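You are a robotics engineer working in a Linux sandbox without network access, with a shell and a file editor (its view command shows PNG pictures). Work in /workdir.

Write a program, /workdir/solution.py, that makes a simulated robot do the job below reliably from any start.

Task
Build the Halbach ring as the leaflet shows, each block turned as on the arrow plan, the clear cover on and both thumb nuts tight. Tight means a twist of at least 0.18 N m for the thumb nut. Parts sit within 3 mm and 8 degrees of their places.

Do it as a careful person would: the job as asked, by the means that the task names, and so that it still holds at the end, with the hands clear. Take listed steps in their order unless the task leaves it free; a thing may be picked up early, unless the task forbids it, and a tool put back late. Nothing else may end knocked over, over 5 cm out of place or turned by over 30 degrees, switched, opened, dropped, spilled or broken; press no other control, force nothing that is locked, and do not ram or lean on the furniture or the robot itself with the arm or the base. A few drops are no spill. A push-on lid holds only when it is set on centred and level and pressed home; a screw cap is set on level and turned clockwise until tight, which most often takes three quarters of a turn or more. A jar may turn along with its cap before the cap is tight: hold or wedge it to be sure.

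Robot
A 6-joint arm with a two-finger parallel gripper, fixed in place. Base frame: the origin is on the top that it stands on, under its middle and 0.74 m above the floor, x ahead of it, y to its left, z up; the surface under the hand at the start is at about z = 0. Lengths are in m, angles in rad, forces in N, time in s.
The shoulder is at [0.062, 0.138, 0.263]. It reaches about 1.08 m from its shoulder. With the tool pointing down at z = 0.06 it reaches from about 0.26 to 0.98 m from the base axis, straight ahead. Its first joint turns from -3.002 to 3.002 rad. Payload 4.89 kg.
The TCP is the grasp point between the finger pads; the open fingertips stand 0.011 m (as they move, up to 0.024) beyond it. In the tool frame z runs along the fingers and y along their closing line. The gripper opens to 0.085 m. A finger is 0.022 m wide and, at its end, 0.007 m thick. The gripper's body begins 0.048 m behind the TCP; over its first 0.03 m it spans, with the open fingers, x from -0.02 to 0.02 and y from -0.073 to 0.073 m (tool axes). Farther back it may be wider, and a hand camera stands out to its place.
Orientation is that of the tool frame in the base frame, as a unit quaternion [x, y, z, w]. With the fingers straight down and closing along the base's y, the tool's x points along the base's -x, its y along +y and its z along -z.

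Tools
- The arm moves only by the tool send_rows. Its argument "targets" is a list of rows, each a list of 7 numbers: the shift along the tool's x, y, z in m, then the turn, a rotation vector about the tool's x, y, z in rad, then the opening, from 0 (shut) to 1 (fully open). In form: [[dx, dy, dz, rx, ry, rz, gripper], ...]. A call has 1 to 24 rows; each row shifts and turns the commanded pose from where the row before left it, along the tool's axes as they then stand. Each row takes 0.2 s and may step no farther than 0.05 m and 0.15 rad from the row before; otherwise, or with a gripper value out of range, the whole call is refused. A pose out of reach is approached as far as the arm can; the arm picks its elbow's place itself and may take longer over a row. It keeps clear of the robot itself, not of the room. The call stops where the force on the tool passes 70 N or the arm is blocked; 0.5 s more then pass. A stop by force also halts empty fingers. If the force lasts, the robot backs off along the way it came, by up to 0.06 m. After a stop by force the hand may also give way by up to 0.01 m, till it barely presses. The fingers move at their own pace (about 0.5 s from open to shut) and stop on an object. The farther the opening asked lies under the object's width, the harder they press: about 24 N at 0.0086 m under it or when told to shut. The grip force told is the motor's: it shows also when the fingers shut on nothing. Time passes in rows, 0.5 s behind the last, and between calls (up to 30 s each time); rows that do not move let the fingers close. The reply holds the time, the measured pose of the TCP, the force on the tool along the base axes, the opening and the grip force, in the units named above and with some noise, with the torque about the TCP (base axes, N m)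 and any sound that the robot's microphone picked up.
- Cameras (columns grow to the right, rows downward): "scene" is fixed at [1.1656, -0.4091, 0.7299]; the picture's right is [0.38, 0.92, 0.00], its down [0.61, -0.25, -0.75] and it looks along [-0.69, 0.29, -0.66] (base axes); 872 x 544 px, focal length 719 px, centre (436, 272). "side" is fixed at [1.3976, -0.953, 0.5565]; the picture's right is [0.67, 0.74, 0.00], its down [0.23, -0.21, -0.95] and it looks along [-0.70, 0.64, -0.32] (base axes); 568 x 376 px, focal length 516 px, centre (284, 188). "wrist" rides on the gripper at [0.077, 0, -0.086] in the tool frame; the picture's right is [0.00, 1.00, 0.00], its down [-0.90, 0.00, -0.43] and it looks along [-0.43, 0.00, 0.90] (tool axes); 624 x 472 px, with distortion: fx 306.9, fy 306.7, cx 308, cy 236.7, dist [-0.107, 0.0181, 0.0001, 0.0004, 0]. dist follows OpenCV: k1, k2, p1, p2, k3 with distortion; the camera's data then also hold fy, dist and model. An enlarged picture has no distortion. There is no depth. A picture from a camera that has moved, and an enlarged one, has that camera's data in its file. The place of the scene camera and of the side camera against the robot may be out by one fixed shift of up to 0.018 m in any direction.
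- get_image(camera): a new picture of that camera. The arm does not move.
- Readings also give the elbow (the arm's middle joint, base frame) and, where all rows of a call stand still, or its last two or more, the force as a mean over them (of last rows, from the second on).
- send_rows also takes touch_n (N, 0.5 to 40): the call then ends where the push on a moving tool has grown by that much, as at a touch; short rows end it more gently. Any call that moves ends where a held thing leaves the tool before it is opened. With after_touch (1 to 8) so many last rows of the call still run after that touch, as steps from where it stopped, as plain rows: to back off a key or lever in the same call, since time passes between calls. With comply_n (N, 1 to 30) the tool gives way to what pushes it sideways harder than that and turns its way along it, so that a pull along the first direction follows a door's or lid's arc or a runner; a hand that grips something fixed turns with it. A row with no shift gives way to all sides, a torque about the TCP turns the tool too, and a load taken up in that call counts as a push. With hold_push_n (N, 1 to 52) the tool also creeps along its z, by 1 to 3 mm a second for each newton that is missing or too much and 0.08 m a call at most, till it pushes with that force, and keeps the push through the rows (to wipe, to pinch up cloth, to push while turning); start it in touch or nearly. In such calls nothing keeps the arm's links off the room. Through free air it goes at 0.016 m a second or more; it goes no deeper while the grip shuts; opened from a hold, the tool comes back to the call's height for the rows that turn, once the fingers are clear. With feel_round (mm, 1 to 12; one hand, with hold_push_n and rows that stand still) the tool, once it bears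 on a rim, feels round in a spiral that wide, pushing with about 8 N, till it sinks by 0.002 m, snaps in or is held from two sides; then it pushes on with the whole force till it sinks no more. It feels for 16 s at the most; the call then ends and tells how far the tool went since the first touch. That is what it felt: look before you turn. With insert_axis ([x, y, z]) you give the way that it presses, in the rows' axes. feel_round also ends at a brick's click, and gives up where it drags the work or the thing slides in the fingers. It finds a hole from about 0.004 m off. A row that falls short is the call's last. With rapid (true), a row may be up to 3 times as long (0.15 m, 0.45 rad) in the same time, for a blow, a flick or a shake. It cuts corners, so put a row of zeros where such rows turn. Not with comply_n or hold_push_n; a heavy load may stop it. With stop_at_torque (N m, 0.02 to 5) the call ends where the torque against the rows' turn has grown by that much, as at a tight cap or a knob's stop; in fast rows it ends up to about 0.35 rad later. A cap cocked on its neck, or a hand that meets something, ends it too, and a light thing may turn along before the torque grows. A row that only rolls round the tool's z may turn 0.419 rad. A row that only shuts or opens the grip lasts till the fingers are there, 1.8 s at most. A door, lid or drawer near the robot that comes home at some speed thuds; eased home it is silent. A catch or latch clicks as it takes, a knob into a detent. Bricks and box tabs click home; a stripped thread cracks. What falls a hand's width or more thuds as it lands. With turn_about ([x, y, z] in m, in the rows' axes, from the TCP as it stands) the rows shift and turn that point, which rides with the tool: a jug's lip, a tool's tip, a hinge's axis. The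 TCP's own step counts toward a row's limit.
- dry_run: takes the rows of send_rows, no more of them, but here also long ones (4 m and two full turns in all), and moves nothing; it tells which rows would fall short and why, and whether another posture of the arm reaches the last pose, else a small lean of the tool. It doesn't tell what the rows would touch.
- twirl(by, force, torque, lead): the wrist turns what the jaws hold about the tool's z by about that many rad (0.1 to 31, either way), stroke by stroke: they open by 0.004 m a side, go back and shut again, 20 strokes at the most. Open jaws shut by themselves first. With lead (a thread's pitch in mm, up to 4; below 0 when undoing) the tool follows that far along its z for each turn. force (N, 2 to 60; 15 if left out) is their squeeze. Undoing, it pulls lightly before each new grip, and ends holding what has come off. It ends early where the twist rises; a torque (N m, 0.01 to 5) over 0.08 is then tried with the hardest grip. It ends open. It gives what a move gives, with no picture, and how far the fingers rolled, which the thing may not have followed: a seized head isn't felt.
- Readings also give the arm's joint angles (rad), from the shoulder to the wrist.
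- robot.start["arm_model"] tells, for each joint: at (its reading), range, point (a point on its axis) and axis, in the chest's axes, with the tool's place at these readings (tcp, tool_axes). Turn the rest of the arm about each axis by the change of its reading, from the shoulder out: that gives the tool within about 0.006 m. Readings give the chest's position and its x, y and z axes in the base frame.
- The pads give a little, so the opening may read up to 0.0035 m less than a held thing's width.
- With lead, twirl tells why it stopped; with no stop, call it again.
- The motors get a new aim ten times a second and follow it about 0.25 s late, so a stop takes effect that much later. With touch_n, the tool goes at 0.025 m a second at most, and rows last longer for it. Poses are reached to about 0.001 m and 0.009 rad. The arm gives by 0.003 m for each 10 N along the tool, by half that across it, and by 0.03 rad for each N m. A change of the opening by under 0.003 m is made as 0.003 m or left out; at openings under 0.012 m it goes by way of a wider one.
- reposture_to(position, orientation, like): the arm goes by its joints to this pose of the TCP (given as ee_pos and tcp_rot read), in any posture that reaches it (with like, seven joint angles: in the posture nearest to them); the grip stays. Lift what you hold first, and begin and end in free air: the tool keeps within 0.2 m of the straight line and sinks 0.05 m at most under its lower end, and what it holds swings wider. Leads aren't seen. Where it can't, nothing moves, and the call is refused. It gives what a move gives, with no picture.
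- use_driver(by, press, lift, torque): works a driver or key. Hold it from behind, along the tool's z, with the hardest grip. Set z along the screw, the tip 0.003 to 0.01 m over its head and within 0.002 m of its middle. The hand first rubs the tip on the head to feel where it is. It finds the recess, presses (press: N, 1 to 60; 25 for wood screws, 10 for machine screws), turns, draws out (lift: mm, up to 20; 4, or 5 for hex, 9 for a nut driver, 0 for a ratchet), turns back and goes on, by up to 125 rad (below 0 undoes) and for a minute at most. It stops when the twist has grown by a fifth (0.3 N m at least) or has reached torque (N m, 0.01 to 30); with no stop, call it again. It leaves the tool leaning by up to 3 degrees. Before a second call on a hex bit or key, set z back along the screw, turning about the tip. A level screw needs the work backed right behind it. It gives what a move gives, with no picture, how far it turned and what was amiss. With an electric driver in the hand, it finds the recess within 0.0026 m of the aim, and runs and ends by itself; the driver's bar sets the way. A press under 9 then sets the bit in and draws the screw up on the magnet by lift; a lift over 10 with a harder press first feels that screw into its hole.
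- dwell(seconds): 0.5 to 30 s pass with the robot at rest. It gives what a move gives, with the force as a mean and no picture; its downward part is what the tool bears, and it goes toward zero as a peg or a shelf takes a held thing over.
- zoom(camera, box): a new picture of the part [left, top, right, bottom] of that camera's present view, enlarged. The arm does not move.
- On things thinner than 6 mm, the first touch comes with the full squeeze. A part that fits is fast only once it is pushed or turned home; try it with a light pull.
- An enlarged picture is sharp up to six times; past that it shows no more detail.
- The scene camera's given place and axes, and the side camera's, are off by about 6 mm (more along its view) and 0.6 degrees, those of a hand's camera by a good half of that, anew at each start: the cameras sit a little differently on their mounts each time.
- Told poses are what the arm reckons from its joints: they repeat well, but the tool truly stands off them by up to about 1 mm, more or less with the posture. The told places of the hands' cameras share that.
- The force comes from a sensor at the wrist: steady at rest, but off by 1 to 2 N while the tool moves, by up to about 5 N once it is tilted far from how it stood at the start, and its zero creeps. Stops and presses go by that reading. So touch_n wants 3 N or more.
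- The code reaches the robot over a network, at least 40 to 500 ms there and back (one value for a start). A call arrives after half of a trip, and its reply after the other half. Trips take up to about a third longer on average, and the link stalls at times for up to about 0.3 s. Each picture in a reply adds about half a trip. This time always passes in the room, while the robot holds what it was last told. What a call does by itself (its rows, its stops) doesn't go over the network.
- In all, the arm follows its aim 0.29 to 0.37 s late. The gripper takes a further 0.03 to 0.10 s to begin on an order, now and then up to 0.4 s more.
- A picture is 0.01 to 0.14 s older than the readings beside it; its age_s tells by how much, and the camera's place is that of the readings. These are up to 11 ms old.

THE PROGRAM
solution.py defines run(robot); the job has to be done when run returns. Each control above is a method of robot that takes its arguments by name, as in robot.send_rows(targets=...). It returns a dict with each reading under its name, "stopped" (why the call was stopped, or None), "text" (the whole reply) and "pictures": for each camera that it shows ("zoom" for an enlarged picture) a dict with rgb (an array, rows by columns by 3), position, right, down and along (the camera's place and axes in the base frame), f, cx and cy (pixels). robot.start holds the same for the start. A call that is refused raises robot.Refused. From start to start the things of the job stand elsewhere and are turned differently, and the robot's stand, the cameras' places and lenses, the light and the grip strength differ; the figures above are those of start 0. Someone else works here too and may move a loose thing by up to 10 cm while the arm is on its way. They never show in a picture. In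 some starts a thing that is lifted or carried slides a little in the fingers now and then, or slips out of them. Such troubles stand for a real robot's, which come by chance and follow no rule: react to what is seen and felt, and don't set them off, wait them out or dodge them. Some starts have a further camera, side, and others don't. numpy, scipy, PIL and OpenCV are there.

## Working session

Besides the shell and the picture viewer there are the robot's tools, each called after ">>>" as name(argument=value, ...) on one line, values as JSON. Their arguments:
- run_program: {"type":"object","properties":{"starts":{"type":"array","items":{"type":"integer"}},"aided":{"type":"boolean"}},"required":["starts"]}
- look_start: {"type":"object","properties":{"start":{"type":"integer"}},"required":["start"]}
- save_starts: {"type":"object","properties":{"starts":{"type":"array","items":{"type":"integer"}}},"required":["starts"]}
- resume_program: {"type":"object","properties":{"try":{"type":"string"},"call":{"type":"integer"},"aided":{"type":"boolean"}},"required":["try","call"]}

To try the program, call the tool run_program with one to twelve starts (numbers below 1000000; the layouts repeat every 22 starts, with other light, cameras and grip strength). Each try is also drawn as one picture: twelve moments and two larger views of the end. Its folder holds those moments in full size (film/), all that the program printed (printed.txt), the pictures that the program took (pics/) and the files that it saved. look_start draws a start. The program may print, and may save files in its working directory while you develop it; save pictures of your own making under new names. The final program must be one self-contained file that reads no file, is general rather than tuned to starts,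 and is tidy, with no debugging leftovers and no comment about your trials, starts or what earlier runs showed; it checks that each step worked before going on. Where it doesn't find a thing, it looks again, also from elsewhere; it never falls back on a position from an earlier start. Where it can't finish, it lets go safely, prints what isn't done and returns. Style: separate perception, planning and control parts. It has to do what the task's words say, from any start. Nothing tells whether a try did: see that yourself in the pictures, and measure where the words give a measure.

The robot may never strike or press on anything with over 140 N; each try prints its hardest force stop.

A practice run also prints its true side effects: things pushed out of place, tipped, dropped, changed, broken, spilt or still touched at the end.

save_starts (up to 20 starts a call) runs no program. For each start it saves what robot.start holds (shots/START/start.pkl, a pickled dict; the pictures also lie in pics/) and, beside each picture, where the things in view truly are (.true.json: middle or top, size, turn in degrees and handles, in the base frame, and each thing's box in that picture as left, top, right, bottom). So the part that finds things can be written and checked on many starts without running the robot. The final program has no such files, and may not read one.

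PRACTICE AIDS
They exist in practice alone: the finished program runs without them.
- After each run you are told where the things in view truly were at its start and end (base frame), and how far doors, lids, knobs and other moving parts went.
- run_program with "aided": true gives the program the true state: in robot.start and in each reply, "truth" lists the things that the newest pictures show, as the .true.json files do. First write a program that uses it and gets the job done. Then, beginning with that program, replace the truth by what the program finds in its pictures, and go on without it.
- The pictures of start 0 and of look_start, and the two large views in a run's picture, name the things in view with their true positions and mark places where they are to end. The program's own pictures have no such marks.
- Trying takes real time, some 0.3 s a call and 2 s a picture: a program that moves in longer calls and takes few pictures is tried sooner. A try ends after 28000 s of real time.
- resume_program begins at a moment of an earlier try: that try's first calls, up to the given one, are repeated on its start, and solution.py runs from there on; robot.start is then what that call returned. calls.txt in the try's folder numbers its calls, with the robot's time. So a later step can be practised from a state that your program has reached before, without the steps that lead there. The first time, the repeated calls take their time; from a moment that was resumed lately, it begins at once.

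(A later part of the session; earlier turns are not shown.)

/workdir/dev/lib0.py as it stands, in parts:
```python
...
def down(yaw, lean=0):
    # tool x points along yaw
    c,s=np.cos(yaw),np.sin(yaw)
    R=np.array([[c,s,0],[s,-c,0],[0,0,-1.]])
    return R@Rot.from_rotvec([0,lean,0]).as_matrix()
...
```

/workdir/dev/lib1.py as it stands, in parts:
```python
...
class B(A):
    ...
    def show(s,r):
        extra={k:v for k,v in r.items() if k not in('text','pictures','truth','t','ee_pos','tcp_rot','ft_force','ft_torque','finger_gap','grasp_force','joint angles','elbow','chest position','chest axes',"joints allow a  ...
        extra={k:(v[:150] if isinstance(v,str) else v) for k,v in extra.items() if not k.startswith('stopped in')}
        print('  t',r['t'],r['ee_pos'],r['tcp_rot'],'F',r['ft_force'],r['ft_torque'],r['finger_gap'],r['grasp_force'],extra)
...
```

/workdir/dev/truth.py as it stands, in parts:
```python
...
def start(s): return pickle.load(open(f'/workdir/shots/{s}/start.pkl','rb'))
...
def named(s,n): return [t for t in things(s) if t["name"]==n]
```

View /workdir/tmp/m1.png

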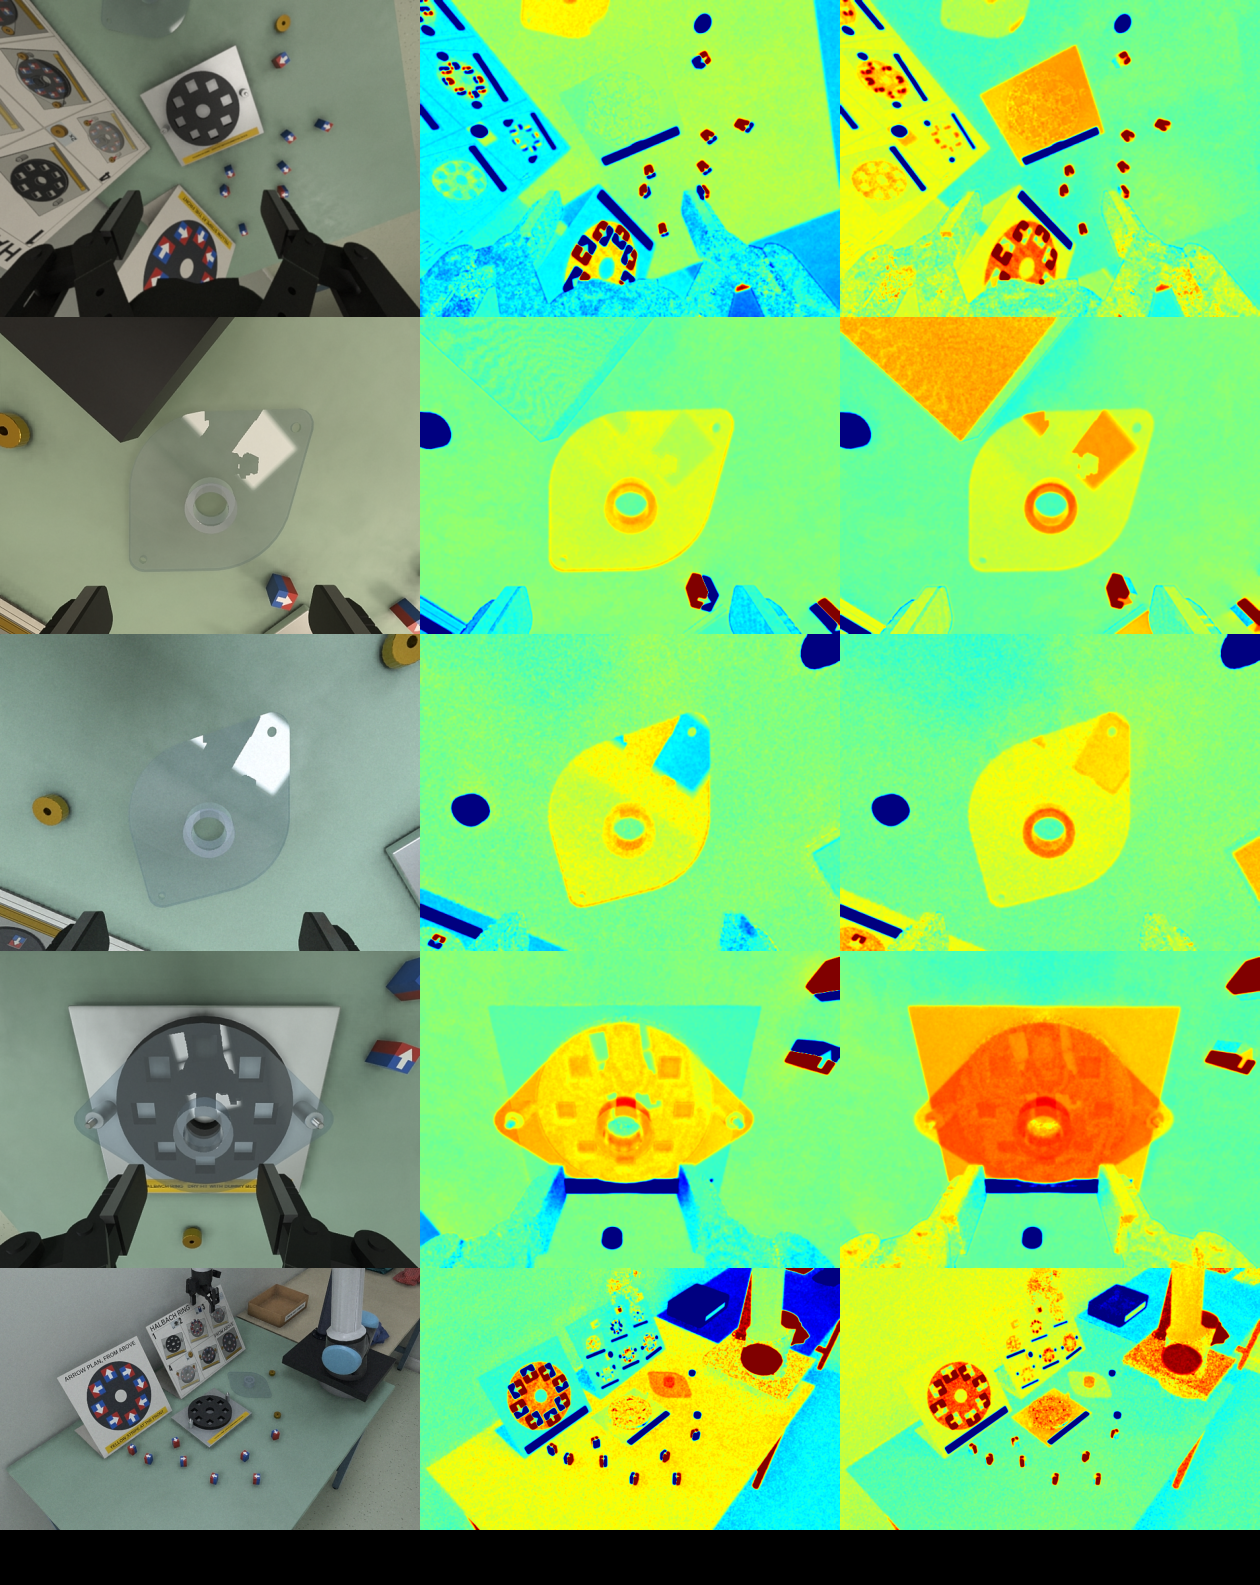

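```bash
mkdir -p /workdir/src && cd /workdir && cat > src/a_head.py <<'E'
"""Builds the Halbach ring: eight arrow blocks, the clear cover and two thumb nuts.

The file has four parts: measures and geometry, perception, planning and control.
Poses are 4 x 4 matrices in the robot's base frame; lengths are in metres.
"""
import itertools
from dataclasses import dataclass
from functools import cached_property

import cv2
import numpy as np
from scipy.optimize import least_squares
from scipy.spatial import Delaunay
from scipy.spatial.transform import Rotation

# ======================================================================================
# Measures and geometry
# ======================================================================================

# The ring base. Its frame lies on the table under the ring, with y away from the stripe.
PLATE_MIDDLE, PLATE_HALF, PLATE_TOP = (0.0, -0.010), (0.112, 0.098), 0.014
STRIPE_MIDDLE, STRIPE_HALF = (0.0, -0.0953), (0.100, 0.0095)
RING_RADIUS, RING_BORE, RING_TOP = 0.080, 0.016, 0.030
POCKET_ANGLES = np.arange(8) * np.pi / 4
POCKETS = 0.056 * np.c_[np.cos(POCKET_ANGLES), np.sin(POCKET_ANGLES)]
POCKET_HALF = 0.0105
POSTS = np.array([[-0.094, 0.0], [0.094, 0.0]])
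POST_RADIUS, POST_TOP, STUD_TOP = 0.008, 0.046, 0.058

# A block's and a nut's frame lie in their middle; a block's arrow points along its x.
BLOCK_HALF = np.array([0.010, 0.010, 0.016])
ARROW = np.array([[8, 0], [0, 6.6], [0, 2.7], [-8, 2.7], [-8, -2.7], [0, -2.7], [0, -6.6]]) / 1000
NUT_RADIUS, NUT_BORE, NUT_HALF = 0.013, 0.0035, 0.008
THREAD_PITCH = 0.001

# The cover's frame lies in the middle of its underside, with its holes on x.
COVER_RADIUS, COVER_EAR, COVER_HOLE, COVER_THICK = 0.075, 0.014, 0.004, 0.005
HUB_RADIUS, HUB_BORE, HUB_TOP = 0.022, 0.015, 0.028

# A board's frame lies in the middle of its foot, with x to the reader's right.
BOARD_SLOPE, BOARD_LENGTH = np.radians(60), 0.303
PLAN_HALF, LEAFLET_HALF = 0.150, 0.210
PLAN_DISC, PLAN_DISC_RADIUS, PLAN_SQUARE_RADIUS = (0.0, 0.152), 0.116, 0.0845
PLAN_STRIPE_MIDDLE, PLAN_STRIPE_HALF = (0.0, 0.019), (0.1325, 0.0125)

X, Y, Z = np.eye(3)


def rigid(shift=(0, 0, 0), turn=(0, 0, 0)):
    """Pose or stack of poses from shifts and rotation vectors."""
    shift, turn = np.broadcast_arrays(np.asarray(shift, float), np.asarray(turn, float))
    out = np.zeros(shift.shape[:-1] + (4, 4))
    out[..., :3, :3] = Rotation.from_rotvec(turn.reshape(-1, 3).copy()).as_matrix().reshape(*shift.shape, 3)
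    out[..., :3, 3] = shift
    out[..., 3, 3] = 1
    return out


def level(x=0.0, y=0.0, z=0.0, yaw=0.0):
    """Pose or stack of poses that are turned about the vertical only."""
    x, y, z, yaw = np.broadcast_arrays(x, y, z, yaw)
    return rigid(np.stack([x, y, z], -1), yaw[..., None] * Z)


def frame(x_axis, y_axis, z_axis, origin):
    out = np.eye(4)
    out[:3] = np.column_stack([x_axis, y_axis, z_axis, origin])
    return out


def inverse(pose):
    return np.linalg.inv(pose)


def carry(pose, points):
    """Takes points from the frame of a pose, or of each pose in a stack, to the outer frame."""
    return points @ np.swapaxes(pose[..., :3, :3], -1, -2) + pose[..., None, :3, 3]


def nudged(pose, change, axes=np.eye(3)):
    """Shifts and turns a pose about its own origin; the changes are given along the axes."""
    change = np.asarray(change, float)
    out = rigid(turn=change[..., 3:] @ axes.T) @ pose
    out[..., :3, 3] = pose[:3, 3] + change[..., :3] @ axes.T
    return out


def raised(pose, height):
    return level(z=height) @ pose


def yaw_of(pose):
    return np.arctan2(pose[1, 0], pose[0, 0])


def tilt_of(pose):
    """Angle between a pose's z axis and the vertical, up or down."""
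    return np.arccos(np.clip(abs(pose[..., 2, 2]), 0, 1))


def turn_of(pose):
    return Rotation.from_matrix(pose[:3, :3]).as_rotvec()


def apart(first, second):
    """Distance and angle between two poses."""
    step = inverse(first) @ second
    return np.linalg.norm(step[:3, 3]), np.linalg.norm(turn_of(step))


def across(first, second):
    """Horizontal distance between two poses."""
    return np.linalg.norm(first[..., :2, 3] - second[..., :2, 3], axis=-1)


def wrapped(angle):
    return (angle + np.pi) % (2 * np.pi) - np.pi


def unit(vectors):
    return vectors / np.maximum(np.linalg.norm(vectors, axis=-1, keepdims=True), 1e-12)


def grid(*axes):
    return np.array(list(itertools.product(*axes)), float)


def circle(middle, radius, z=0.0, count=32):
    angles = (np.arange(count) + 0.5) * 2 * np.pi / count
    return np.c_[middle[0] + radius * np.cos(angles), middle[1] + radius * np.sin(angles), np.full(count, z)]


def rectangle(middle, half, z=0.0):
    corners = np.array([[-1, -1], [1, -1], [1, 1], [-1, 1]]) * half + middle
    return np.c_[corners, np.full(4, z)]


def patch(middle, half, z=0.0, counts=(8, 8)):
    """Points spread evenly over a rectangle."""
    spans = [m + h * ((2 * np.arange(n) + 1) / n - 1) for m, h, n in zip(middle, half, counts)]
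    return grid(*spans, [z])


def cover_outline(count=48):
    """Points round the cover's underside and the outward direction at each."""
    side = np.arccos((COVER_RADIUS - COVER_EAR) / POSTS[1, 0])
    ear = np.linspace(-side, side, 12)
    belly = np.linspace(side, np.pi - side, 24)
    half = np.r_[POSTS[1] + COVER_EAR * np.c_[np.cos(ear), np.sin(ear)], COVER_RADIUS * np.c_[np.cos(belly), np.sin(belly)]]
    loop = np.r_[half, -half, half[:1]]
    run = np.r_[0, np.cumsum(np.linalg.norm(np.diff(loop, axis=0), axis=1))]
    at = np.arange(count) * run[-1] / count
    points = np.c_[np.interp(at, run, loop[:, 0]), np.interp(at, run, loop[:, 1]), np.zeros(count)]
    return points, np.cross(unit(np.roll(points, -1, 0) - np.roll(points, 1, 0)), Z)


def board_face(board):
    """Frame on a board's printed face: x across, y up the slope, z out of the paper."""
    return board @ rigid(turn=BOARD_SLOPE * X)


def ground_height(base, points):
    """Height of the table, the plate or the ring under each point."""
    if base is None:
        return np.zeros(points.shape[:-1])
    local = (points - base[:3, 3]) @ base[:3, :2]
    on_plate = (abs(local - PLATE_MIDDLE) < PLATE_HALF).all(-1)
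    return np.where(np.linalg.norm(local, axis=-1) < RING_RADIUS, RING_TOP, on_plate * PLATE_TOP)


@dataclass(eq=False)
class Part:
    """A block, nut or cover that was seen; `range` is how far away the camera was."""
    kind: str
    pose: np.ndarray
    range: float = 0.0


E
cat > src/b_see.py <<'E'
# ======================================================================================
# Perception
# ======================================================================================

def ramp(values, zero, one):
    return np.clip((values - zero) / (one - zero), 0, 1)


class View:
    """A picture without distortion, its camera's pose, and layers that rate each pixel's colour."""

    def __init__(self, picture, camera):
        self.rgb = np.asarray(picture["rgb"], np.float32)
        self.focal = float(picture["f"])
        self.middle = np.array([picture["cx"], picture["cy"]]) - 0.5
        self.size = np.array(self.rgb.shape[1::-1])
        self.camera = camera

    @property
    def eye(self):
        return self.camera[:3, 3]

    def local(self, points):
        return (points - self.eye) @ self.camera[:3, :3]

    def project(self, points):
        local = self.local(points)
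        return local[..., :2] / np.maximum(local[..., 2:], 1e-3) * self.focal + self.middle

    def shows(self, points, border=0):
        pixels = self.project(points)
        return ((pixels >= border) & (pixels <= self.size - 1 - border)).all(-1)

    def scale(self, point):
        """Pixels per metre at a point."""
        return self.focal / max(self.local(point)[2], 1e-3)

    def on_level(self, pixels, z):
        """Where the pixels' rays meet the level z."""
        flat = (np.asarray(pixels, float) - self.middle) / self.focal
        rays = np.concatenate([flat, np.ones_like(flat[..., :1])], -1) @ self.camera[:3, :3].T
        return self.eye + rays * ((z - self.eye[2]) / np.minimum(rays[..., 2], -1e-3))[..., None]

    def read(self, layer, points, outside=0.0):
        pixels = np.rint(self.project(points))
        inside = np.clip(pixels, 0, self.size - 1)
        index = inside.astype(int)
        return np.where((inside == pixels).all(-1), layer[index[..., 1], index[..., 0]], outside)

    @cached_property
    def smooth(self):
        return cv2.GaussianBlur(self.rgb, (0, 0), 0.7)

    @cached_property
    def logs(self):
        return np.moveaxis(np.log(self.smooth + 6), -1, 0)

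    @cached_property
    def red(self):
        r, g, b = self.logs
        return ramp(r - g, 0.15, 0.4) * ramp(b - g, -0.55, -0.3)

    @cached_property
    def blue(self):
        r, g, b = self.logs
        return ramp(b - r, 0.25, 0.5) * ramp(b - g, 0.1, 0.28)

    @cached_property
    def painted(self):
        return np.maximum(self.red, self.blue)

    @cached_property
    def unpainted(self):
        return 1 - self.painted

    @cached_property
    def yellow(self):
        r, g, b = self.logs
        return ramp(g - b, 0.3, 0.55) * ramp(r - g, -0.2, -0.05)

    @cached_property
    def dark(self):
        return ramp(self.logs[1] - np.percentile(self.logs[1, ::4, ::4], 70), -0.2, -0.8)

    @cached_property
    def pale(self):
        return (1 - self.dark) * (1 - self.yellow) * self.unpainted

    @cached_property
    def tint(self):
        r, g, b = self.logs
        return cv2.GaussianBlur(b - 0.75 * g - 0.25 * r, (0, 0), 1.0)


def told_camera(picture):
    left, _, right = np.linalg.svd(np.column_stack([picture["right"], picture["down"], picture["along"]]))
    return frame(*(left @ right).T, picture["position"])


def blobs(mask, least=12):
    """The pixels of each connected patch of a mask."""
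    count, labels, stats, _ = cv2.connectedComponentsWithStats(mask.astype(np.uint8))
    for label in range(1, count):
        left, top, width, height, area = stats[label]
        if area >= least:
            yield np.argwhere(labels[top:top + height, left:left + width] == label)[:, ::-1] + (left, top)


def climb(rate, pose, steps, axes=np.eye(3), halvings=3):
    """Moves a pose uphill on a rating, in ever finer steps; returns the rating and the pose."""
    changes = grid(*[(0, -step, step) if step else (0,) for step in steps])
    best = 0.0
    for halving in range(halvings):
        for _ in range(8):
            poses = nudged(pose, changes / 2 ** halving, axes)
            ratings = rate(poses)
            choice = ratings.argmax()
            best, pose = ratings[choice], poses[choice]
            if choice == 0:
                break
    return best, pose


def best_climb(rate, poses, steps, tries=3, axes=np.eye(3)):
    """Climbs from the best few of the poses."""
    if len(poses) == 0:
        return 0.0, None
    poses = np.asarray(poses)
    starts = poses[np.argsort(-rate(poses))[:tries]]
    return max((climb(rate, start, steps, axes) for start in starts), key=lambda found: found[0])


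# ---- Edge models: rows of a point, the edge's direction there and the normal of its face ----

def loop_edges(corners, normal, per_side=1):
    """Edge samples round a closed line; without a normal, each sample faces outward."""
    corners = np.asarray(corners, float)
    sides = np.roll(corners, -1, 0) - corners
    shares = (np.arange(per_side) + 1) / (per_side + 1)
    points = (corners[:, None] + shares[:, None] * sides[:, None]).reshape(-1, 3)
    along = np.repeat(unit(sides), per_side, 0)
    normals = np.cross(along, Z) if normal is None else np.broadcast_to(normal, points.shape)
    return np.stack([points, along, normals], 1)


def turned_rows(rows, pose):
    """Model rows (a point, then directions) taken through a pose."""
    out = rows @ pose[:3, :3].T
    out[:, 0] += pose[:3, 3]
    return out


def base_edges(open_pockets):
    return np.concatenate([
        loop_edges(circle((0, 0), RING_RADIUS, RING_TOP, 64), Z),
        loop_edges(circle((0, 0), RING_BORE, RING_TOP, 16), Z),
        loop_edges(rectangle(STRIPE_MIDDLE, STRIPE_HALF, PLATE_TOP), Z, 14),
        loop_edges(rectangle(PLATE_MIDDLE, PLATE_HALF, PLATE_TOP), Z, 14),
        *[loop_edges(rectangle(POCKETS[index], POCKET_HALF, RING_TOP), Z, 4) for index in open_pockets]])


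def block_faces():
    """Frame and half sizes of each face of a block, the top first."""
    for turn in (0 * X, np.pi * X, np.pi / 2 * X, -np.pi / 2 * X, np.pi / 2 * Y, -np.pi / 2 * Y):
        face = rigid(turn=turn)
        half = BLOCK_HALF @ abs(face[:3, :3])
        yield face @ level(z=half[2]), half[:2]


def block_edges():
    sides = [turned_rows(loop_edges(rectangle((0, 0), half), Z, 7), face) for face, half in block_faces()]
    return np.concatenate(sides + [loop_edges(np.c_[ARROW, np.full(len(ARROW), BLOCK_HALF[2])], Z, 4)])


def nut_edges():
    end = np.concatenate([
        loop_edges(circle((0, 0), NUT_RADIUS - 0.0002, NUT_HALF, 40), Z),
        loop_edges(circle((0, 0), NUT_RADIUS - 0.0002, NUT_HALF, 40), None),
        loop_edges(circle((0, 0), NUT_BORE, NUT_HALF, 20), Z)])
    return np.concatenate([end, turned_rows(end, rigid(turn=np.pi * X))])


def cover_edges():
    outline = cover_outline(96)[0]
    return np.concatenate([
        loop_edges(outline, None),
        loop_edges(outline[::-1] + COVER_THICK * Z, None),
        loop_edges(circle((0, 0), HUB_RADIUS, HUB_TOP, 32), Z),
        loop_edges(circle((0, 0), HUB_BORE, HUB_TOP, 24), Z),
        *[loop_edges(circle(post, COVER_HOLE, COVER_THICK, 12)[::-1], None) for post in POSTS],
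        *[loop_edges(circle(post, COVER_HOLE, 0.0, 12), None) for post in POSTS]])


EDGES = {"block": block_edges(), "nut": nut_edges(), "cover": cover_edges()}


def nearest_edges(view, pixels, normals, reach):
    """How far along its normal a clear edge lies from each pixel; NaN where there is none."""
    offsets = np.arange(-np.ceil(reach) - 1, np.ceil(reach) + 1.1, 0.5)
    lines = pixels[:, None] + offsets[:, None] * normals[:, None]
    along = normals[:, None, ::-1] * (1, -1)
    profile = sum(cv2.remap(view.smooth, (lines + side * along).astype(np.float32), None, cv2.INTER_CUBIC)
                  for side in (-1.5, 0, 1.5)) / 3
    slope = np.linalg.norm(profile[:, 2:] - profile[:, :-2], axis=2)
    before, here, after = slope[:, :-2], slope[:, 1:-1], slope[:, 2:]
    offsets = offsets[2:-2]
    peaks = (here >= before) & (here > after) & (here > 2.0) & (here > 1.5 * np.percentile(slope, 20, axis=1)[:, None])
    rating = peaks * np.sqrt(here) * np.exp(-(offsets / reach) ** 2)
    pick = np.arange(len(pixels)), rating.argmax(1)
    fine = 0.25 * (before - after)[pick] / np.minimum((before - 2 * here + after)[pick], -1e-6)
    return np.where(rating[pick] > 0, offsets[pick[1]] + fine, np.nan)


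def fit_edges(view, edges, pose, spread, reach, axes=np.eye(3), hidden=None):
    """Lays an edge model on the picture; returns the pose and the share of edges that were met.

    `spread` tells how far each shift and turn along the axes is expected to go, and `reach`
    how far from the model the first search looks.
    """
    spread = np.maximum(spread, 1e-7)
    total = np.zeros(6)
    scale = view.scale(pose[:3, 3])
    finest = max(1.5, 0.0004 * scale)
    share = 0.0
    for search in np.geomspace(max(reach * scale, finest), finest, 4)[[0, 0, 1, 2, 3, 3]]:
        rows = turned_rows(edges, pose)
        used = (unit(view.eye - rows[:, 0]) * rows[:, 2]).sum(1) > 0.05
        used &= view.shows(rows[:, 0], search + 3)
        if hidden is not None:
            used &= ~hidden(rows[:, 0])
        if used.sum() < 15:
            return pose, 0.0
        pixels = view.project(rows[used, 0])
        normals = unit(view.project(rows[used, 0] + 1e-4 * rows[used, 1]) - pixels)[:, ::-1] * (1, -1)
        offsets = nearest_edges(view, pixels, normals, search)
        met = ~np.isnan(offsets)
        points, normals = rows[used, 0][met], normals[met]
        moved = [view.project(points + 1e-5 * axis) for axis in axes.T]
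        moved += [view.project(points + 1e-5 * np.cross(axis, points - pose[:3, 3])) for axis in axes.T]
        slopes = np.stack([((there - pixels[met]) * normals).sum(1) / 1e-5 for there in moved], 1)
        change = np.zeros(6)
        for width in search / np.array([1, 2, 3, 4, 4, 4]):
            weights = 1 / (width ** 2 + (offsets[met] - slopes @ change) ** 2) / 4
            normal_matrix = (slopes.T * weights) @ slopes + np.diag(spread ** -2)
            change = np.linalg.solve(normal_matrix, slopes.T @ (weights * offsets[met]) - total / spread ** 2)
        total += change
        pose = nudged(pose, change, axes)
        share = (abs(offsets[met] - slopes @ change) < finest / 2).sum() / len(offsets)
    return pose, share


# ---- The base and the two boards: flat prints, matched by their colours ----

def on_face(points):
    return carry(board_face(np.eye(4)), points)


BASE_PRINT = [
    ("yellow", patch(STRIPE_MIDDLE, STRIPE_HALF, PLATE_TOP, (16, 4))),
    ("dark", np.r_[circle((0, 0), 0.076, RING_TOP), circle((0, 0), 0.030, RING_TOP, 16)]),
    ("pale", np.r_[grid((-0.106, 0.106), np.linspace(-0.104, 0.082, 12), [PLATE_TOP]),
                   grid((-0.09, -0.075, 0.075, 0.09), (-0.078, -0.066, 0.066, 0.08), [PLATE_TOP])])]
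PLAN_PRINT = [
    ("yellow", on_face(patch(PLAN_STRIPE_MIDDLE, PLAN_STRIPE_HALF, 0.0, (20, 4)))),
    ("dark", on_face(np.r_[circle(PLAN_DISC, 0.028), circle(PLAN_DISC, 0.045)])),
    ("painted", on_face(np.concatenate([
        grid((-0.019, 0.019), (-0.019, 0.019), [0]) + (*PLAN_DISC, 0) + spot
        for spot in PLAN_SQUARE_RADIUS * unit(np.c_[POCKETS, np.zeros(8)])]))),
    ("pale", on_face(np.r_[circle(PLAN_DISC, 0.016, count=16), circle(PLAN_DISC, 0.124, count=40)]))]
LEAFLET_PRINT = [
    ("yellow", on_face(np.r_[patch((0.133, 0.017), (0.052, 0.005), 0.0, (12, 2)),
                             np.linspace((-0.187, 0.168, 0), (-0.102, 0.154, 0), 8),
                             np.linspace((-0.188, 0.034, 0), (-0.103, 0.021, 0), 8)])),
    ("dark", on_face(np.concatenate([circle(middle, radius, count=14) for radius in (0.014, 0.028)
                                     for middle in ((-0.135, 0.199), (-0.001, 0.078), (0.133, 0.069))]))),
    ("pale", on_face(np.r_[grid((-0.205, -0.072, -0.064, 0.062, 0.205), np.linspace(0.01, 0.25, 12), [0]),
                           grid(np.linspace(0.03, 0.2, 8), (0.278, 0.297), [0])]))]


def rate_print(view, colours, poses):
    shares = [view.read(getattr(view, layer), carry(poses, points)).mean(-1) for layer, points in colours]
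    return np.prod(shares, axis=0) ** (1 / len(shares))


def stripe_guesses(view, offset, half_length):
    """Level poses that put the point `offset` of a thing on a yellow stripe in the picture."""
    guesses = []
    for pixels in blobs(cv2.morphologyEx(view.yellow, cv2.MORPH_CLOSE, np.ones((3, 3))) > 0.5):
        points = view.on_level(pixels, offset[2])[:, :2]
        middle = points.mean(0)
        axes = np.linalg.eigh(np.cov(points.T))[1]
        width, length = np.ptp(points @ axes, axis=0)
        if 0.06 < length < 2.6 * half_length and width < min(0.08, length / 2):
            slack = max(half_length - length / 2, 0) + 0.01
            for slide, side in itertools.product(np.arange(-slack, slack, 0.007), (1, -1)):
                along = side * axes[:, 1]
                stripe = level(*(middle + slide * along), 0, np.arctan2(along[1], along[0]))
                guesses.append(stripe @ level(-offset[0], -offset[1]))
    return guesses


def find_print(view, colours, guesses):
    return best_climb(lambda poses: rate_print(view, colours, poses), guesses, (0.005, 0.005, 0, 0, 0, 0.03))


def find_plan(view):
    return find_print(view, PLAN_PRINT, stripe_guesses(view, on_face(np.array([[*PLAN_STRIPE_MIDDLE, 0]]))[0],
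                                                       PLAN_STRIPE_HALF[0]))


def find_leaflet(view, plan):
    """Searches for the leaflet on either side of the plan."""
    sideways = np.arange(PLAN_HALF + LEAFLET_HALF, 0.6, 0.012)
    x, y, yaw = grid(np.r_[sideways, -sideways], np.arange(-0.1, 0.11, 0.012), np.arange(-2, 3) * 0.07).T
    return find_print(view, LEAFLET_PRINT, plan @ level(x, y, 0, yaw))


def find_base(view, boards):
    guesses = stripe_guesses(view, (*STRIPE_MIDDLE, PLATE_TOP), STRIPE_HALF[0])
    return find_print(view, BASE_PRINT, [pose for pose in guesses if not behind_board(view, boards, pose[:3, 3])])


def behind_board(view, boards, point, margin=0.0):
    """Whether the line of sight to a point goes through a board's face."""
    for board, half in boards:
        eye, end = carry(inverse(board_face(board)), np.array([view.eye, point]))
        if eye[2] * end[2] < 0:
            hit = eye + (end - eye) * eye[2] / (eye[2] - end[2])
            if abs(hit[0]) < half + margin and hit[1] < BOARD_LENGTH + margin:
                return True
    return False


def read_plan(view, plan):
    """The arrow's direction in each pocket, and how plainly the least plain one shows."""
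    half = grid((0.008, 0.016), (-0.019, -0.016, 0.016, 0.019), [0])
    quarters = np.arange(4) * np.pi / 2
    directions, plainness = [], []
    for spot in PLAN_DISC + PLAN_SQUARE_RADIUS * unit(POCKETS):
        halves = carry(board_face(plan) @ level(*spot, 0, quarters), half)
        rating = view.read(view.red, halves).mean(1) * np.roll(view.read(view.blue, halves).mean(1), 2)
        directions.append(quarters[rating.argmax()])
        plainness.append(np.diff(np.sort(rating))[-1])
    return np.array(directions), min(plainness)


def calibrate(sightings, mount, base):
    """The hand camera's true pose on the tool, from the base as seen with the tool in several poses.

    Each sighting holds the tool's pose and the base's pose in the camera's frame.
    """
    marks = np.r_[circle((0, 0), RING_RADIUS, RING_TOP, 8), rectangle(STRIPE_MIDDLE, STRIPE_HALF, PLATE_TOP)]

    def bearings(pose):
        points = carry(pose, marks)
        return (points[:, :2] / points[:, 2:]).ravel()

    def solution(values):
        return nudged(mount, values[:6]), nudged(base, [*values[6:8], 0, 0, 0, values[8]])

    def misfit(values):
        new_mount, new_base = solution(values)
        misses = [bearings(inverse(tool @ new_mount) @ new_base) - bearings(seen) for tool, seen in sightings]
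        return np.r_[np.concatenate(misses) / 0.002, values[:3] / 0.005, values[3:6] / 0.008]

    result = least_squares(misfit, np.zeros(9), loss="soft_l1", x_scale=0.001)
    return (*solution(result.x), 0.002 * np.median(abs(result.fun[:-6])))


# ---- Blocks and nuts: solids, matched by the colours of their skin ----

@dataclass
class Solid:
    """Skin samples (point and normal, area, colour layer) and the ways in which a part can rest."""
    rows: np.ndarray
    areas: np.ndarray
    colours: np.ndarray
    layers: tuple
    mask: str
    rests: list


def block_solid():
    rows, areas, colours = [], [], []
    for index, (face, half) in enumerate(block_faces()):
        points = carry(face, patch((0, 0), half, 0.0, (10, 10) if index == 0 else (6, 6)))
        arrow = [index == 0 and cv2.pointPolygonTest(ARROW.astype(np.float32), tuple(point[:2]), False) > 0
                 for point in points]
        rows.append(np.stack([points, np.broadcast_to(face[:3, 2], points.shape)], 1))
        areas.append(np.full(len(points), 4 * half.prod() / len(points)))
        colours.append(np.where(arrow, 2, points[:, 0] < 0))
    rests = [level(z=np.linalg.norm(face[:3, 3]), yaw=np.arange(24) * np.pi / 12) @ rigid(turn=-turn_of(face))
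             for face, _ in block_faces()]
    return Solid(*map(np.concatenate, (rows, areas, colours)), ("red", "blue", "unpainted"), "painted", rests)


def nut_solid():
    rim = np.concatenate([circle((0, 0), NUT_RADIUS, z, 20) for z in NUT_HALF * np.array([-0.8, -0.3, 0.3, 0.8])])
    end = np.concatenate([circle((0, 0), radius, NUT_HALF, count) for radius, count in ((0.006, 12), (0.0095, 18), (0.012, 24))])
    points = np.r_[rim, end, -end]
    normals = np.r_[unit(rim * (1, 1, 0)), np.tile(Z, (len(end), 1)), np.tile(-Z, (len(end), 1))]
    areas = np.r_[np.full(len(rim), 4 * np.pi * NUT_RADIUS * NUT_HALF / len(rim)),
                  np.full(2 * len(end), np.pi * NUT_RADIUS ** 2 / len(end))]
    rests = [level(z=[NUT_HALF]), level(z=NUT_RADIUS, yaw=np.arange(12) * np.pi / 12) @ rigid(turn=np.pi / 2 * X)]
    return Solid(np.stack([points, normals], 1), areas, np.zeros(len(points), int), ("yellow",), "yellow", rests)


SOLIDS = {"block": block_solid(), "nut": nut_solid()}


def rate_skin(view, solid, poses, hidden=None):
    """For each pose: the area in pixels that has the right colour, and the area that shows."""
    points = carry(poses, solid.rows[:, 0])
    sight = view.eye - points
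    facing = (solid.rows[:, 1] @ np.swapaxes(poses[..., :3, :3], -1, -2) * sight).sum(-1)
    areas = solid.areas * np.maximum(facing, 0) * view.focal ** 2 / np.maximum(view.local(points)[..., 2], 1e-3) ** 3
    if hidden is not None:
        areas = areas * ~hidden(points)
    right = sum((areas[..., solid.colours == index] * view.read(getattr(view, layer), points[..., solid.colours == index, :])).sum(-1)
                for index, layer in enumerate(solid.layers))
    return right, areas.sum(-1)


def skin_rating(view, solid, hidden=None):
    """A rating that grows with the area a pose explains and falls with the area it gets wrong."""
    def rate(poses):
        right, shown = rate_skin(view, solid, poses, hidden)
        return 2 * right - shown
    return rate


def wipe(mask, view, part):
    """Clears a part's outline from a mask."""
    outline = cv2.convexHull(view.project(carry(part.pose, 1.15 * EDGES[part.kind][:, 0])).astype(np.float32))
    cv2.fillConvexPoly(mask, np.clip(np.rint(outline), -9999, 9999).astype(np.int32), 0)


def match_solid(view, kind, pixel, base):
    """The resting pose that explains the colours round a pixel best, and the share that it gets right."""
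    solid = SOLIDS[kind]

    def buried(points):
        return points[..., 2] < ground_height(base, points) - 0.001

    rate = skin_rating(view, solid, buried)
    near_base = ground_height(base, view.on_level(pixel, 0.03) + grid((-0.02, 0.02), (-0.02, 0.02), [0])).max()
    offsets = level(*grid((-0.004, 0, 0.004), (-0.004, 0, 0.004)).T)
    found = []
    for floor in [height for height in (0, PLATE_TOP, RING_TOP) if height <= near_base]:
        for index, rest in enumerate(solid.rests):
            spot = view.on_level(pixel, floor + rest[0, 2, 3])
            poses = (level(*spot[:2], floor) @ offsets[:, None] @ rest).reshape(-1, 4, 4)
            rating, pose = best_climb(rate, poses, (0.002, 0.002, 0, 0, 0, 0.1 * (len(rest) > 1)), tries=1)
            found.append((rating * (1.0 if index == 0 else 0.85), pose))
    pose = max(found, key=lambda match: match[0])[1]
    right, shown = rate_skin(view, solid, pose, buried)
    return pose, right / max(shown, 1e-6)


def find_solids(view, kind, base, boards, built, within):
    """All loose blocks or nuts that show; `within` tells whether a place is worth a look."""
    layer = getattr(view, SOLIDS[kind].mask)
    mask = (cv2.morphologyEx(layer, cv2.MORPH_CLOSE, np.ones((3, 3))) > 0.5).astype(np.uint8)
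    for part in built:
        wipe(mask, view, part)
    parts = []
    for pixels in blobs(mask):
        spot = view.on_level(pixels.mean(0), 0.012)
        size = 0.02 * view.scale(spot)
        if not within(spot) or behind_board(view, boards, spot) or not 0.35 < len(pixels) / size ** 2 < 9:
            continue
        rest = np.zeros_like(mask)
        rest[pixels[:, 1], pixels[:, 0]] = 1
        for _ in range(3):
            density = cv2.GaussianBlur(rest.astype(np.float32), (0, 0), 0.4 * size)
            if rest.sum() < 0.35 * size ** 2 or density.max() < 0.3:
                break
            pose, share = match_solid(view, kind, cv2.minMaxLoc(density)[3], base)
            part = Part(kind, pose, np.linalg.norm(pose[:3, 3] - view.eye))
            wipe(rest, view, part)
            alone = view.read(layer, circle(pose[:2, 3], 0.03, pose[2, 3])).mean() < (0.15 if kind == "nut" else 0.5)
            if share > 0.68 and alone:
                parts.append(part)
    return parts


# ---- The cover: a faint blue tint inside its outline ----

def rate_cover(view, poses, band):
    """Share of the outline where the tint steps up as it does at the cover's rim."""
    points, outward = cover_outline()
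    points = points + COVER_THICK / 2 * Z
    inner = view.read(view.tint, carry(poses, points - band * outward), np.nan)
    outer = view.read(view.tint, carry(poses, points + band * outward), np.nan)
    step = np.nan_to_num(inner - outer)
    return (ramp(step, 0.01, 0.04) * ramp(step, 0.22, 0.14)).mean(-1)


def find_cover(view, base, boards, within):
    """The cover, where it lies level on the table or on the base, or None."""
    stride = max(4, int(0.012 * view.focal / view.eye[2]))
    spots = view.on_level(grid(*[np.arange(0, size, stride) for size in view.size]), COVER_THICK)
    spots = spots[within(spots)]
    inner = view.read(view.tint, spots[:, None] + circle((0, 0), 0.06, count=16), np.nan)
    outer = view.read(view.tint, spots[:, None] + circle((0, 0), 0.115, count=16), np.nan)
    step = np.nan_to_num(inner - outer)
    rating = (ramp(step, 0.01, 0.04) * ramp(step, 0.22, 0.14)).mean(-1)
    found = []
    while len(found) < 6 and len(rating) and rating.max() > 0.25:
        spot = spots[rating.argmax()]
        rating[np.linalg.norm(spots - spot, axis=1) < 0.06] = 0
        if behind_board(view, boards, spot):
            continue
        near_base = base is not None and np.linalg.norm(spot[:2] - base[:2, 3]) < 0.16
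        for height in (0.0, POST_TOP) if near_base else (0.0,):
            middle = view.on_level(view.project(spot), height)
            x, y, yaw = grid(*[np.arange(-2, 3) * 0.012] * 2, np.arange(12) * np.pi / 12).T
            pose = best_climb(lambda poses: rate_cover(view, poses, 0.012), level(middle[0] + x, middle[1] + y, height, yaw),
                              (0.005, 0.005, 0, 0, 0, 0.08), tries=1)[1]
            band = max(0.003, 2.5 / view.scale(middle))
            found.append(climb(lambda poses: rate_cover(view, poses, band), pose, (0.003, 0.003, 0, 0, 0, 0.04)))
    rating, pose = max(found, key=lambda match: match[0], default=(0.0, None))
    return Part("cover", pose, np.linalg.norm(pose[:3, 3] - view.eye)) if rating > 0.55 else None


E
cat > dev/build.sh <<'E'
#!/bin/bash
cd /workdir; cat src/*.py > ${1:-dev/sol.py}
E
chmod +x dev/build.sh; dev/build.sh
cat > tmp/t1.py <<'E'
import sys,time; sys.path[:0]=['dev','tmp']
from sol import *; from truth import *
np.set_printoptions(suppress=True,precision=1,linewidth=170)
def tbase(s):
    b=named(s,'ring base')[0]; return level(*b['centre'][:2],0,np.radians(b['yaw']))@level(0,.01)
def tboard(s,n,off):
    for k in (s%22,s%22+22):
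        try: b=named(k,n)
        except Exception: continue
        if b: return level(*b[0]['centre'][:2],0,np.radians(b[0]['yaw']))@level(0,-off)
def err(a,b):
    if a is None or b is None: return '   -   '
    return '%3.0fmm %2.0fd'%(across(a,b)*1000,np.degrees(wrapped(yaw_of(a)-yaw_of(b))))
within=lambda p:(np.linalg.norm(p[...,:2]-(.06,0),axis=-1)<1.0)
if __name__=='__main__':
  for s in ALL+MORE:
    st=start(s); line=str(s).rjust(2)
    for c in ('scene','side'):
        if c not in st['pictures']: continue
        t0=time.time(); v=View(st['pictures'][c],told_camera(st['pictures'][c]))
        rp,plan=find_plan(v); boards=[]; rl=0; leaf=None
        if rp>.5:
            rl,leaf=find_leaflet(v,plan); boards=[(plan,.15),(leaf,.21)]
        rb,base=find_base(v,boards); dirs,pl=read_plan(v,plan) if rp>.5 else (0,0)
        line+=' | P %.2f %s L %.2f %s B %.2f %s rd %.1f%s'%(rp,err(plan,tboard(s,'arrow plan',.091)),rl,err(leaf,tboard(s,'leaflet',.096)),rb,err(base,tbase(s)),pl,'' if np.allclose(wrapped(dirs-2*POCKET_ANGLES+np.pi/2+1e-9),0,atol=.01) else 'X')
    print(line)
  print(time.time()-t0)
E
python tmp/t1.py
```

```text
 0 | P 0.90  52mm  0d L 0.88  34mm -1d B 0.95  28mm -1d rd 0.0 | P 0.99  13mm  0d L 0.86  17mm  0d B 0.84   5mm  0d rd 0.8
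 1 | P 0.99    -    L 0.91    -    B 1.00  11mm -1d rd 0.8 | P 0.99    -    L 0.75    -    B 0.85  11mm  0d rd 0.7
 2 | P 0.98   1mm -0d L 0.82   8mm -0d B 0.99   4mm -0d rd 0.8 | P 0.90  80mm  3d L 0.88  47mm  0d B 0.87  37mm  2d rd 0.2
 3 | P 0.99  30mm  0d L 0.86  38mm  0d B 0.99  25mm  1d rd 0.8 | P 0.99  18mm -0d L 0.45  21mm  1d B 0.87   5mm -0d rd 0.8
 4 | P 0.99    -    L 0.54    -    B 0.99  25mm -0d rd 0.7 | P 0.98    -    L 0.28    -    B 0.83  18mm  1d rd 0.7
 5 | P 0.99    -    L 0.88  33mm  1d B 0.99  15mm -1d rd 0.8 | P 0.98    -    L 0.76  61mm -0d B 0.82  26mm  0d rd 0.8
 6 | P 0.99   4mm  1d L 0.84   7mm  1d B 0.99   6mm  0d rd 0.8 | P 0.99  48mm -0d L 0.83  62mm  0d B 0.82  25mm  1d rd 0.7
 7 | P 0.99    -    L 0.91    -    B 0.99  11mm -0d rd 0.8 | P 0.99    -    L 0.91    -    B 0.81  14mm -2d rd 0.8
 8 | P 0.99  44mm  1d L 0.73  64mm  2d B 0.99  36mm  0d rd 0.7 | P 0.98  37mm -1d L 0.83  60mm -0d B 0.83  34mm  1d rd 0.7
 9 | P 0.99  15mm  1d L 0.80  37mm  1d B 0.99  21mm  1d rd 0.8 | P 0.94  61mm -4d L 0.78  92mm -2d B 0.83  37mm  2d rd 0.4
10 | P 0.99    -    L 0.91    -    B 1.00  12mm  0d rd 0.8 | P 0.98    -    L 0.78    -    B 0.88  37mm -1d rd 0.8
11 | P 0.99    -    L 0.89  10mm  0d B 0.98   9mm -0d rd 0.8 | P 0.99    -    L 0.72  50mm  2d B 0.88  30mm  1d rd 0.8
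13 | P 0.99  12mm -0d L 0.95    -    B 1.00   2mm -0d rd 0.8 | P 0.93  74mm -0d L 0.85    -    B 0.84  35mm  0d rd 0.4
14 | P 0.99    -    L 0.86    -    B 1.00  13mm  1d rd 0.8 | P 0.97    -    L 0.89    -    B 0.60  17mm -1d rd 0.7
15 | P 0.99  10mm  1d L 0.84  23mm  0d B 1.00  15mm -0d rd 0.8 | P 0.99  21mm  0d L 0.78  31mm  1d B 0.90  20mm -0d rd 0.8
16 | P 0.91   7mm  0d L 0.84   4mm  1d B 0.93   6mm -0d rd 0.4 | P 0.94  84mm -3d L 0.72 113mm -1d B 0.78  61mm  1d rd 0.6
17 | P 0.99  22mm -1d L 0.83  29mm -1d B 0.99  17mm -1d rd 0.8 | P 0.97  47mm  1d L 0.75  66mm -0d B 0.85  30mm -0d rd 0.8
18 | P 0.99  19mm  1d L 0.88  27mm  0d B 0.97  21mm -0d rd 0.8 | P 0.95  39mm -1d L 0.91  55mm -1d B 0.72  32mm  0d rd 0.3
19 | P 0.99   7mm -0d L 0.92  17mm -0d B 0.99  12mm  1d rd 0.8 | P 0.99  36mm -0d L 0.66  64mm -1d B 0.83  23mm  1d rd 0.7
22 | P 0.99  15mm -0d L 0.93   9mm -0d B 1.00  11mm -0d rd 0.8 | P 0.99  25mm  1d L 0.87  20mm  0d B 0.91  17mm  1d rd 0.8
23 | P 0.99    -    L 0.93    -    B 0.99  16mm -0d rd 0.8 | P 0.88    -    L 0.87    -    B 0.42 316mm 53d rd 0.2
24 | P 0.99  10mm  0d L 0.90   8mm -0d B 0.99   2mm -0d rd 0.8 | P 0.40 303mm -180d L 0.00    -    B 0.83  35mm -0d rd 0.0X
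25 | P 0.99  17mm  0d L 0.90  24mm -1d B 0.97  13mm  1d rd 0.8 | P 0.95  16mm -0d L 0.31 112mm -15d B 0.78   4mm  1d rd 0.8
26 | P 0.99    -    L 0.27    -    B 1.00  15mm  1d rd 0.8 | P 0.98    -    L 0.37    -    B 0.95  30mm -0d rd 0.8
27 | P 0.99    -    L 0.94  53mm  1d B 0.97  34mm  2d rd 0.8 | P 0.99    -    L 0.67  27mm  1d B 0.81   9mm  1d rd 0.8
28 | P 0.99  24mm  1d L 0.87  44mm  1d B 1.00  24mm  0d rd 0.8 | P 0.99  33mm -0d L 0.84  47mm  1d B 0.87  15mm -0d rd 0.8
29 | P 0.99    -    L 0.90    -    B 0.99  27mm  1d rd 0.8 | P 0.99    -    L 0.77    -    B 0.84  13mm  0d rd 0.7
30 | P 0.99  23mm -0d L 0.90  31mm  1d B 0.98  21mm -0d rd 0.8 | P 0.99  50mm -1d L 0.58  64mm  2d B 0.80  37mm -1d rd 0.7
32 | P 0.99    -    L 0.91    -    B 0.99  10mm  0d rd 0.8 | P 0.98    -    L 0.48    -    B 0.87  48mm -1d rd 0.5
33 | P 0.99    -    L 0.86  21mm -0d B 0.99  12mm -1d rd 0.8 | P 0.96    -    L 0.83  87mm -3d B 0.85  35mm -0d rd 0.5
35 | P 0.99  72mm -1d L 0.89    -    B 0.98  42mm  0d rd 0.6 | P 0.91  49mm -0d L 0.74    -    B 0.86  24mm  1d rd 0.2
36 | P 0.98    -    L 0.81    -    B 0.99  24mm  1d rd 0.6 | P 0.97    -    L 0.56    -    B 0.67  29mm -3d rd 0.4
37 | P 0.99  28mm  0d L 0.86  40mm  0d B 0.99  24mm -1d rd 0.8 | P 0.99  42mm -0d L 0.83  68mm -1d B 0.83  22mm -0d rd 0.6
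38 | P 0.99  26mm  1d L 0.88  42mm  1d B 0.99  28mm  0d rd 0.8 | P 0.99  41mm -0d L 0.84  57mm -0d B 0.84  26mm  1d rd 0.8
39 | P 0.99   1mm -0d L 0.85   6mm -1d B 0.99  12mm  1d rd 0.8 | P 0.99  30mm -1d L 0.77  35mm -1d B 0.82  17mm  1d rd 0.8
40 | P 0.99  37mm  1d L 0.89  54mm  1d B 0.95  40mm -1d rd 0.8 | P 0.97  77mm  2d L 0.48 101mm -1d B 0.00    -    rd 0.3
41 | P 0.99  20mm -0d L 0.86  28mm -1d B 0.99  16mm  0d rd 0.8 | P 0.90  72mm -3d L 0.83 108mm -3d B 0.83  37mm  1d rd 0.4
0.32842040061950684
```

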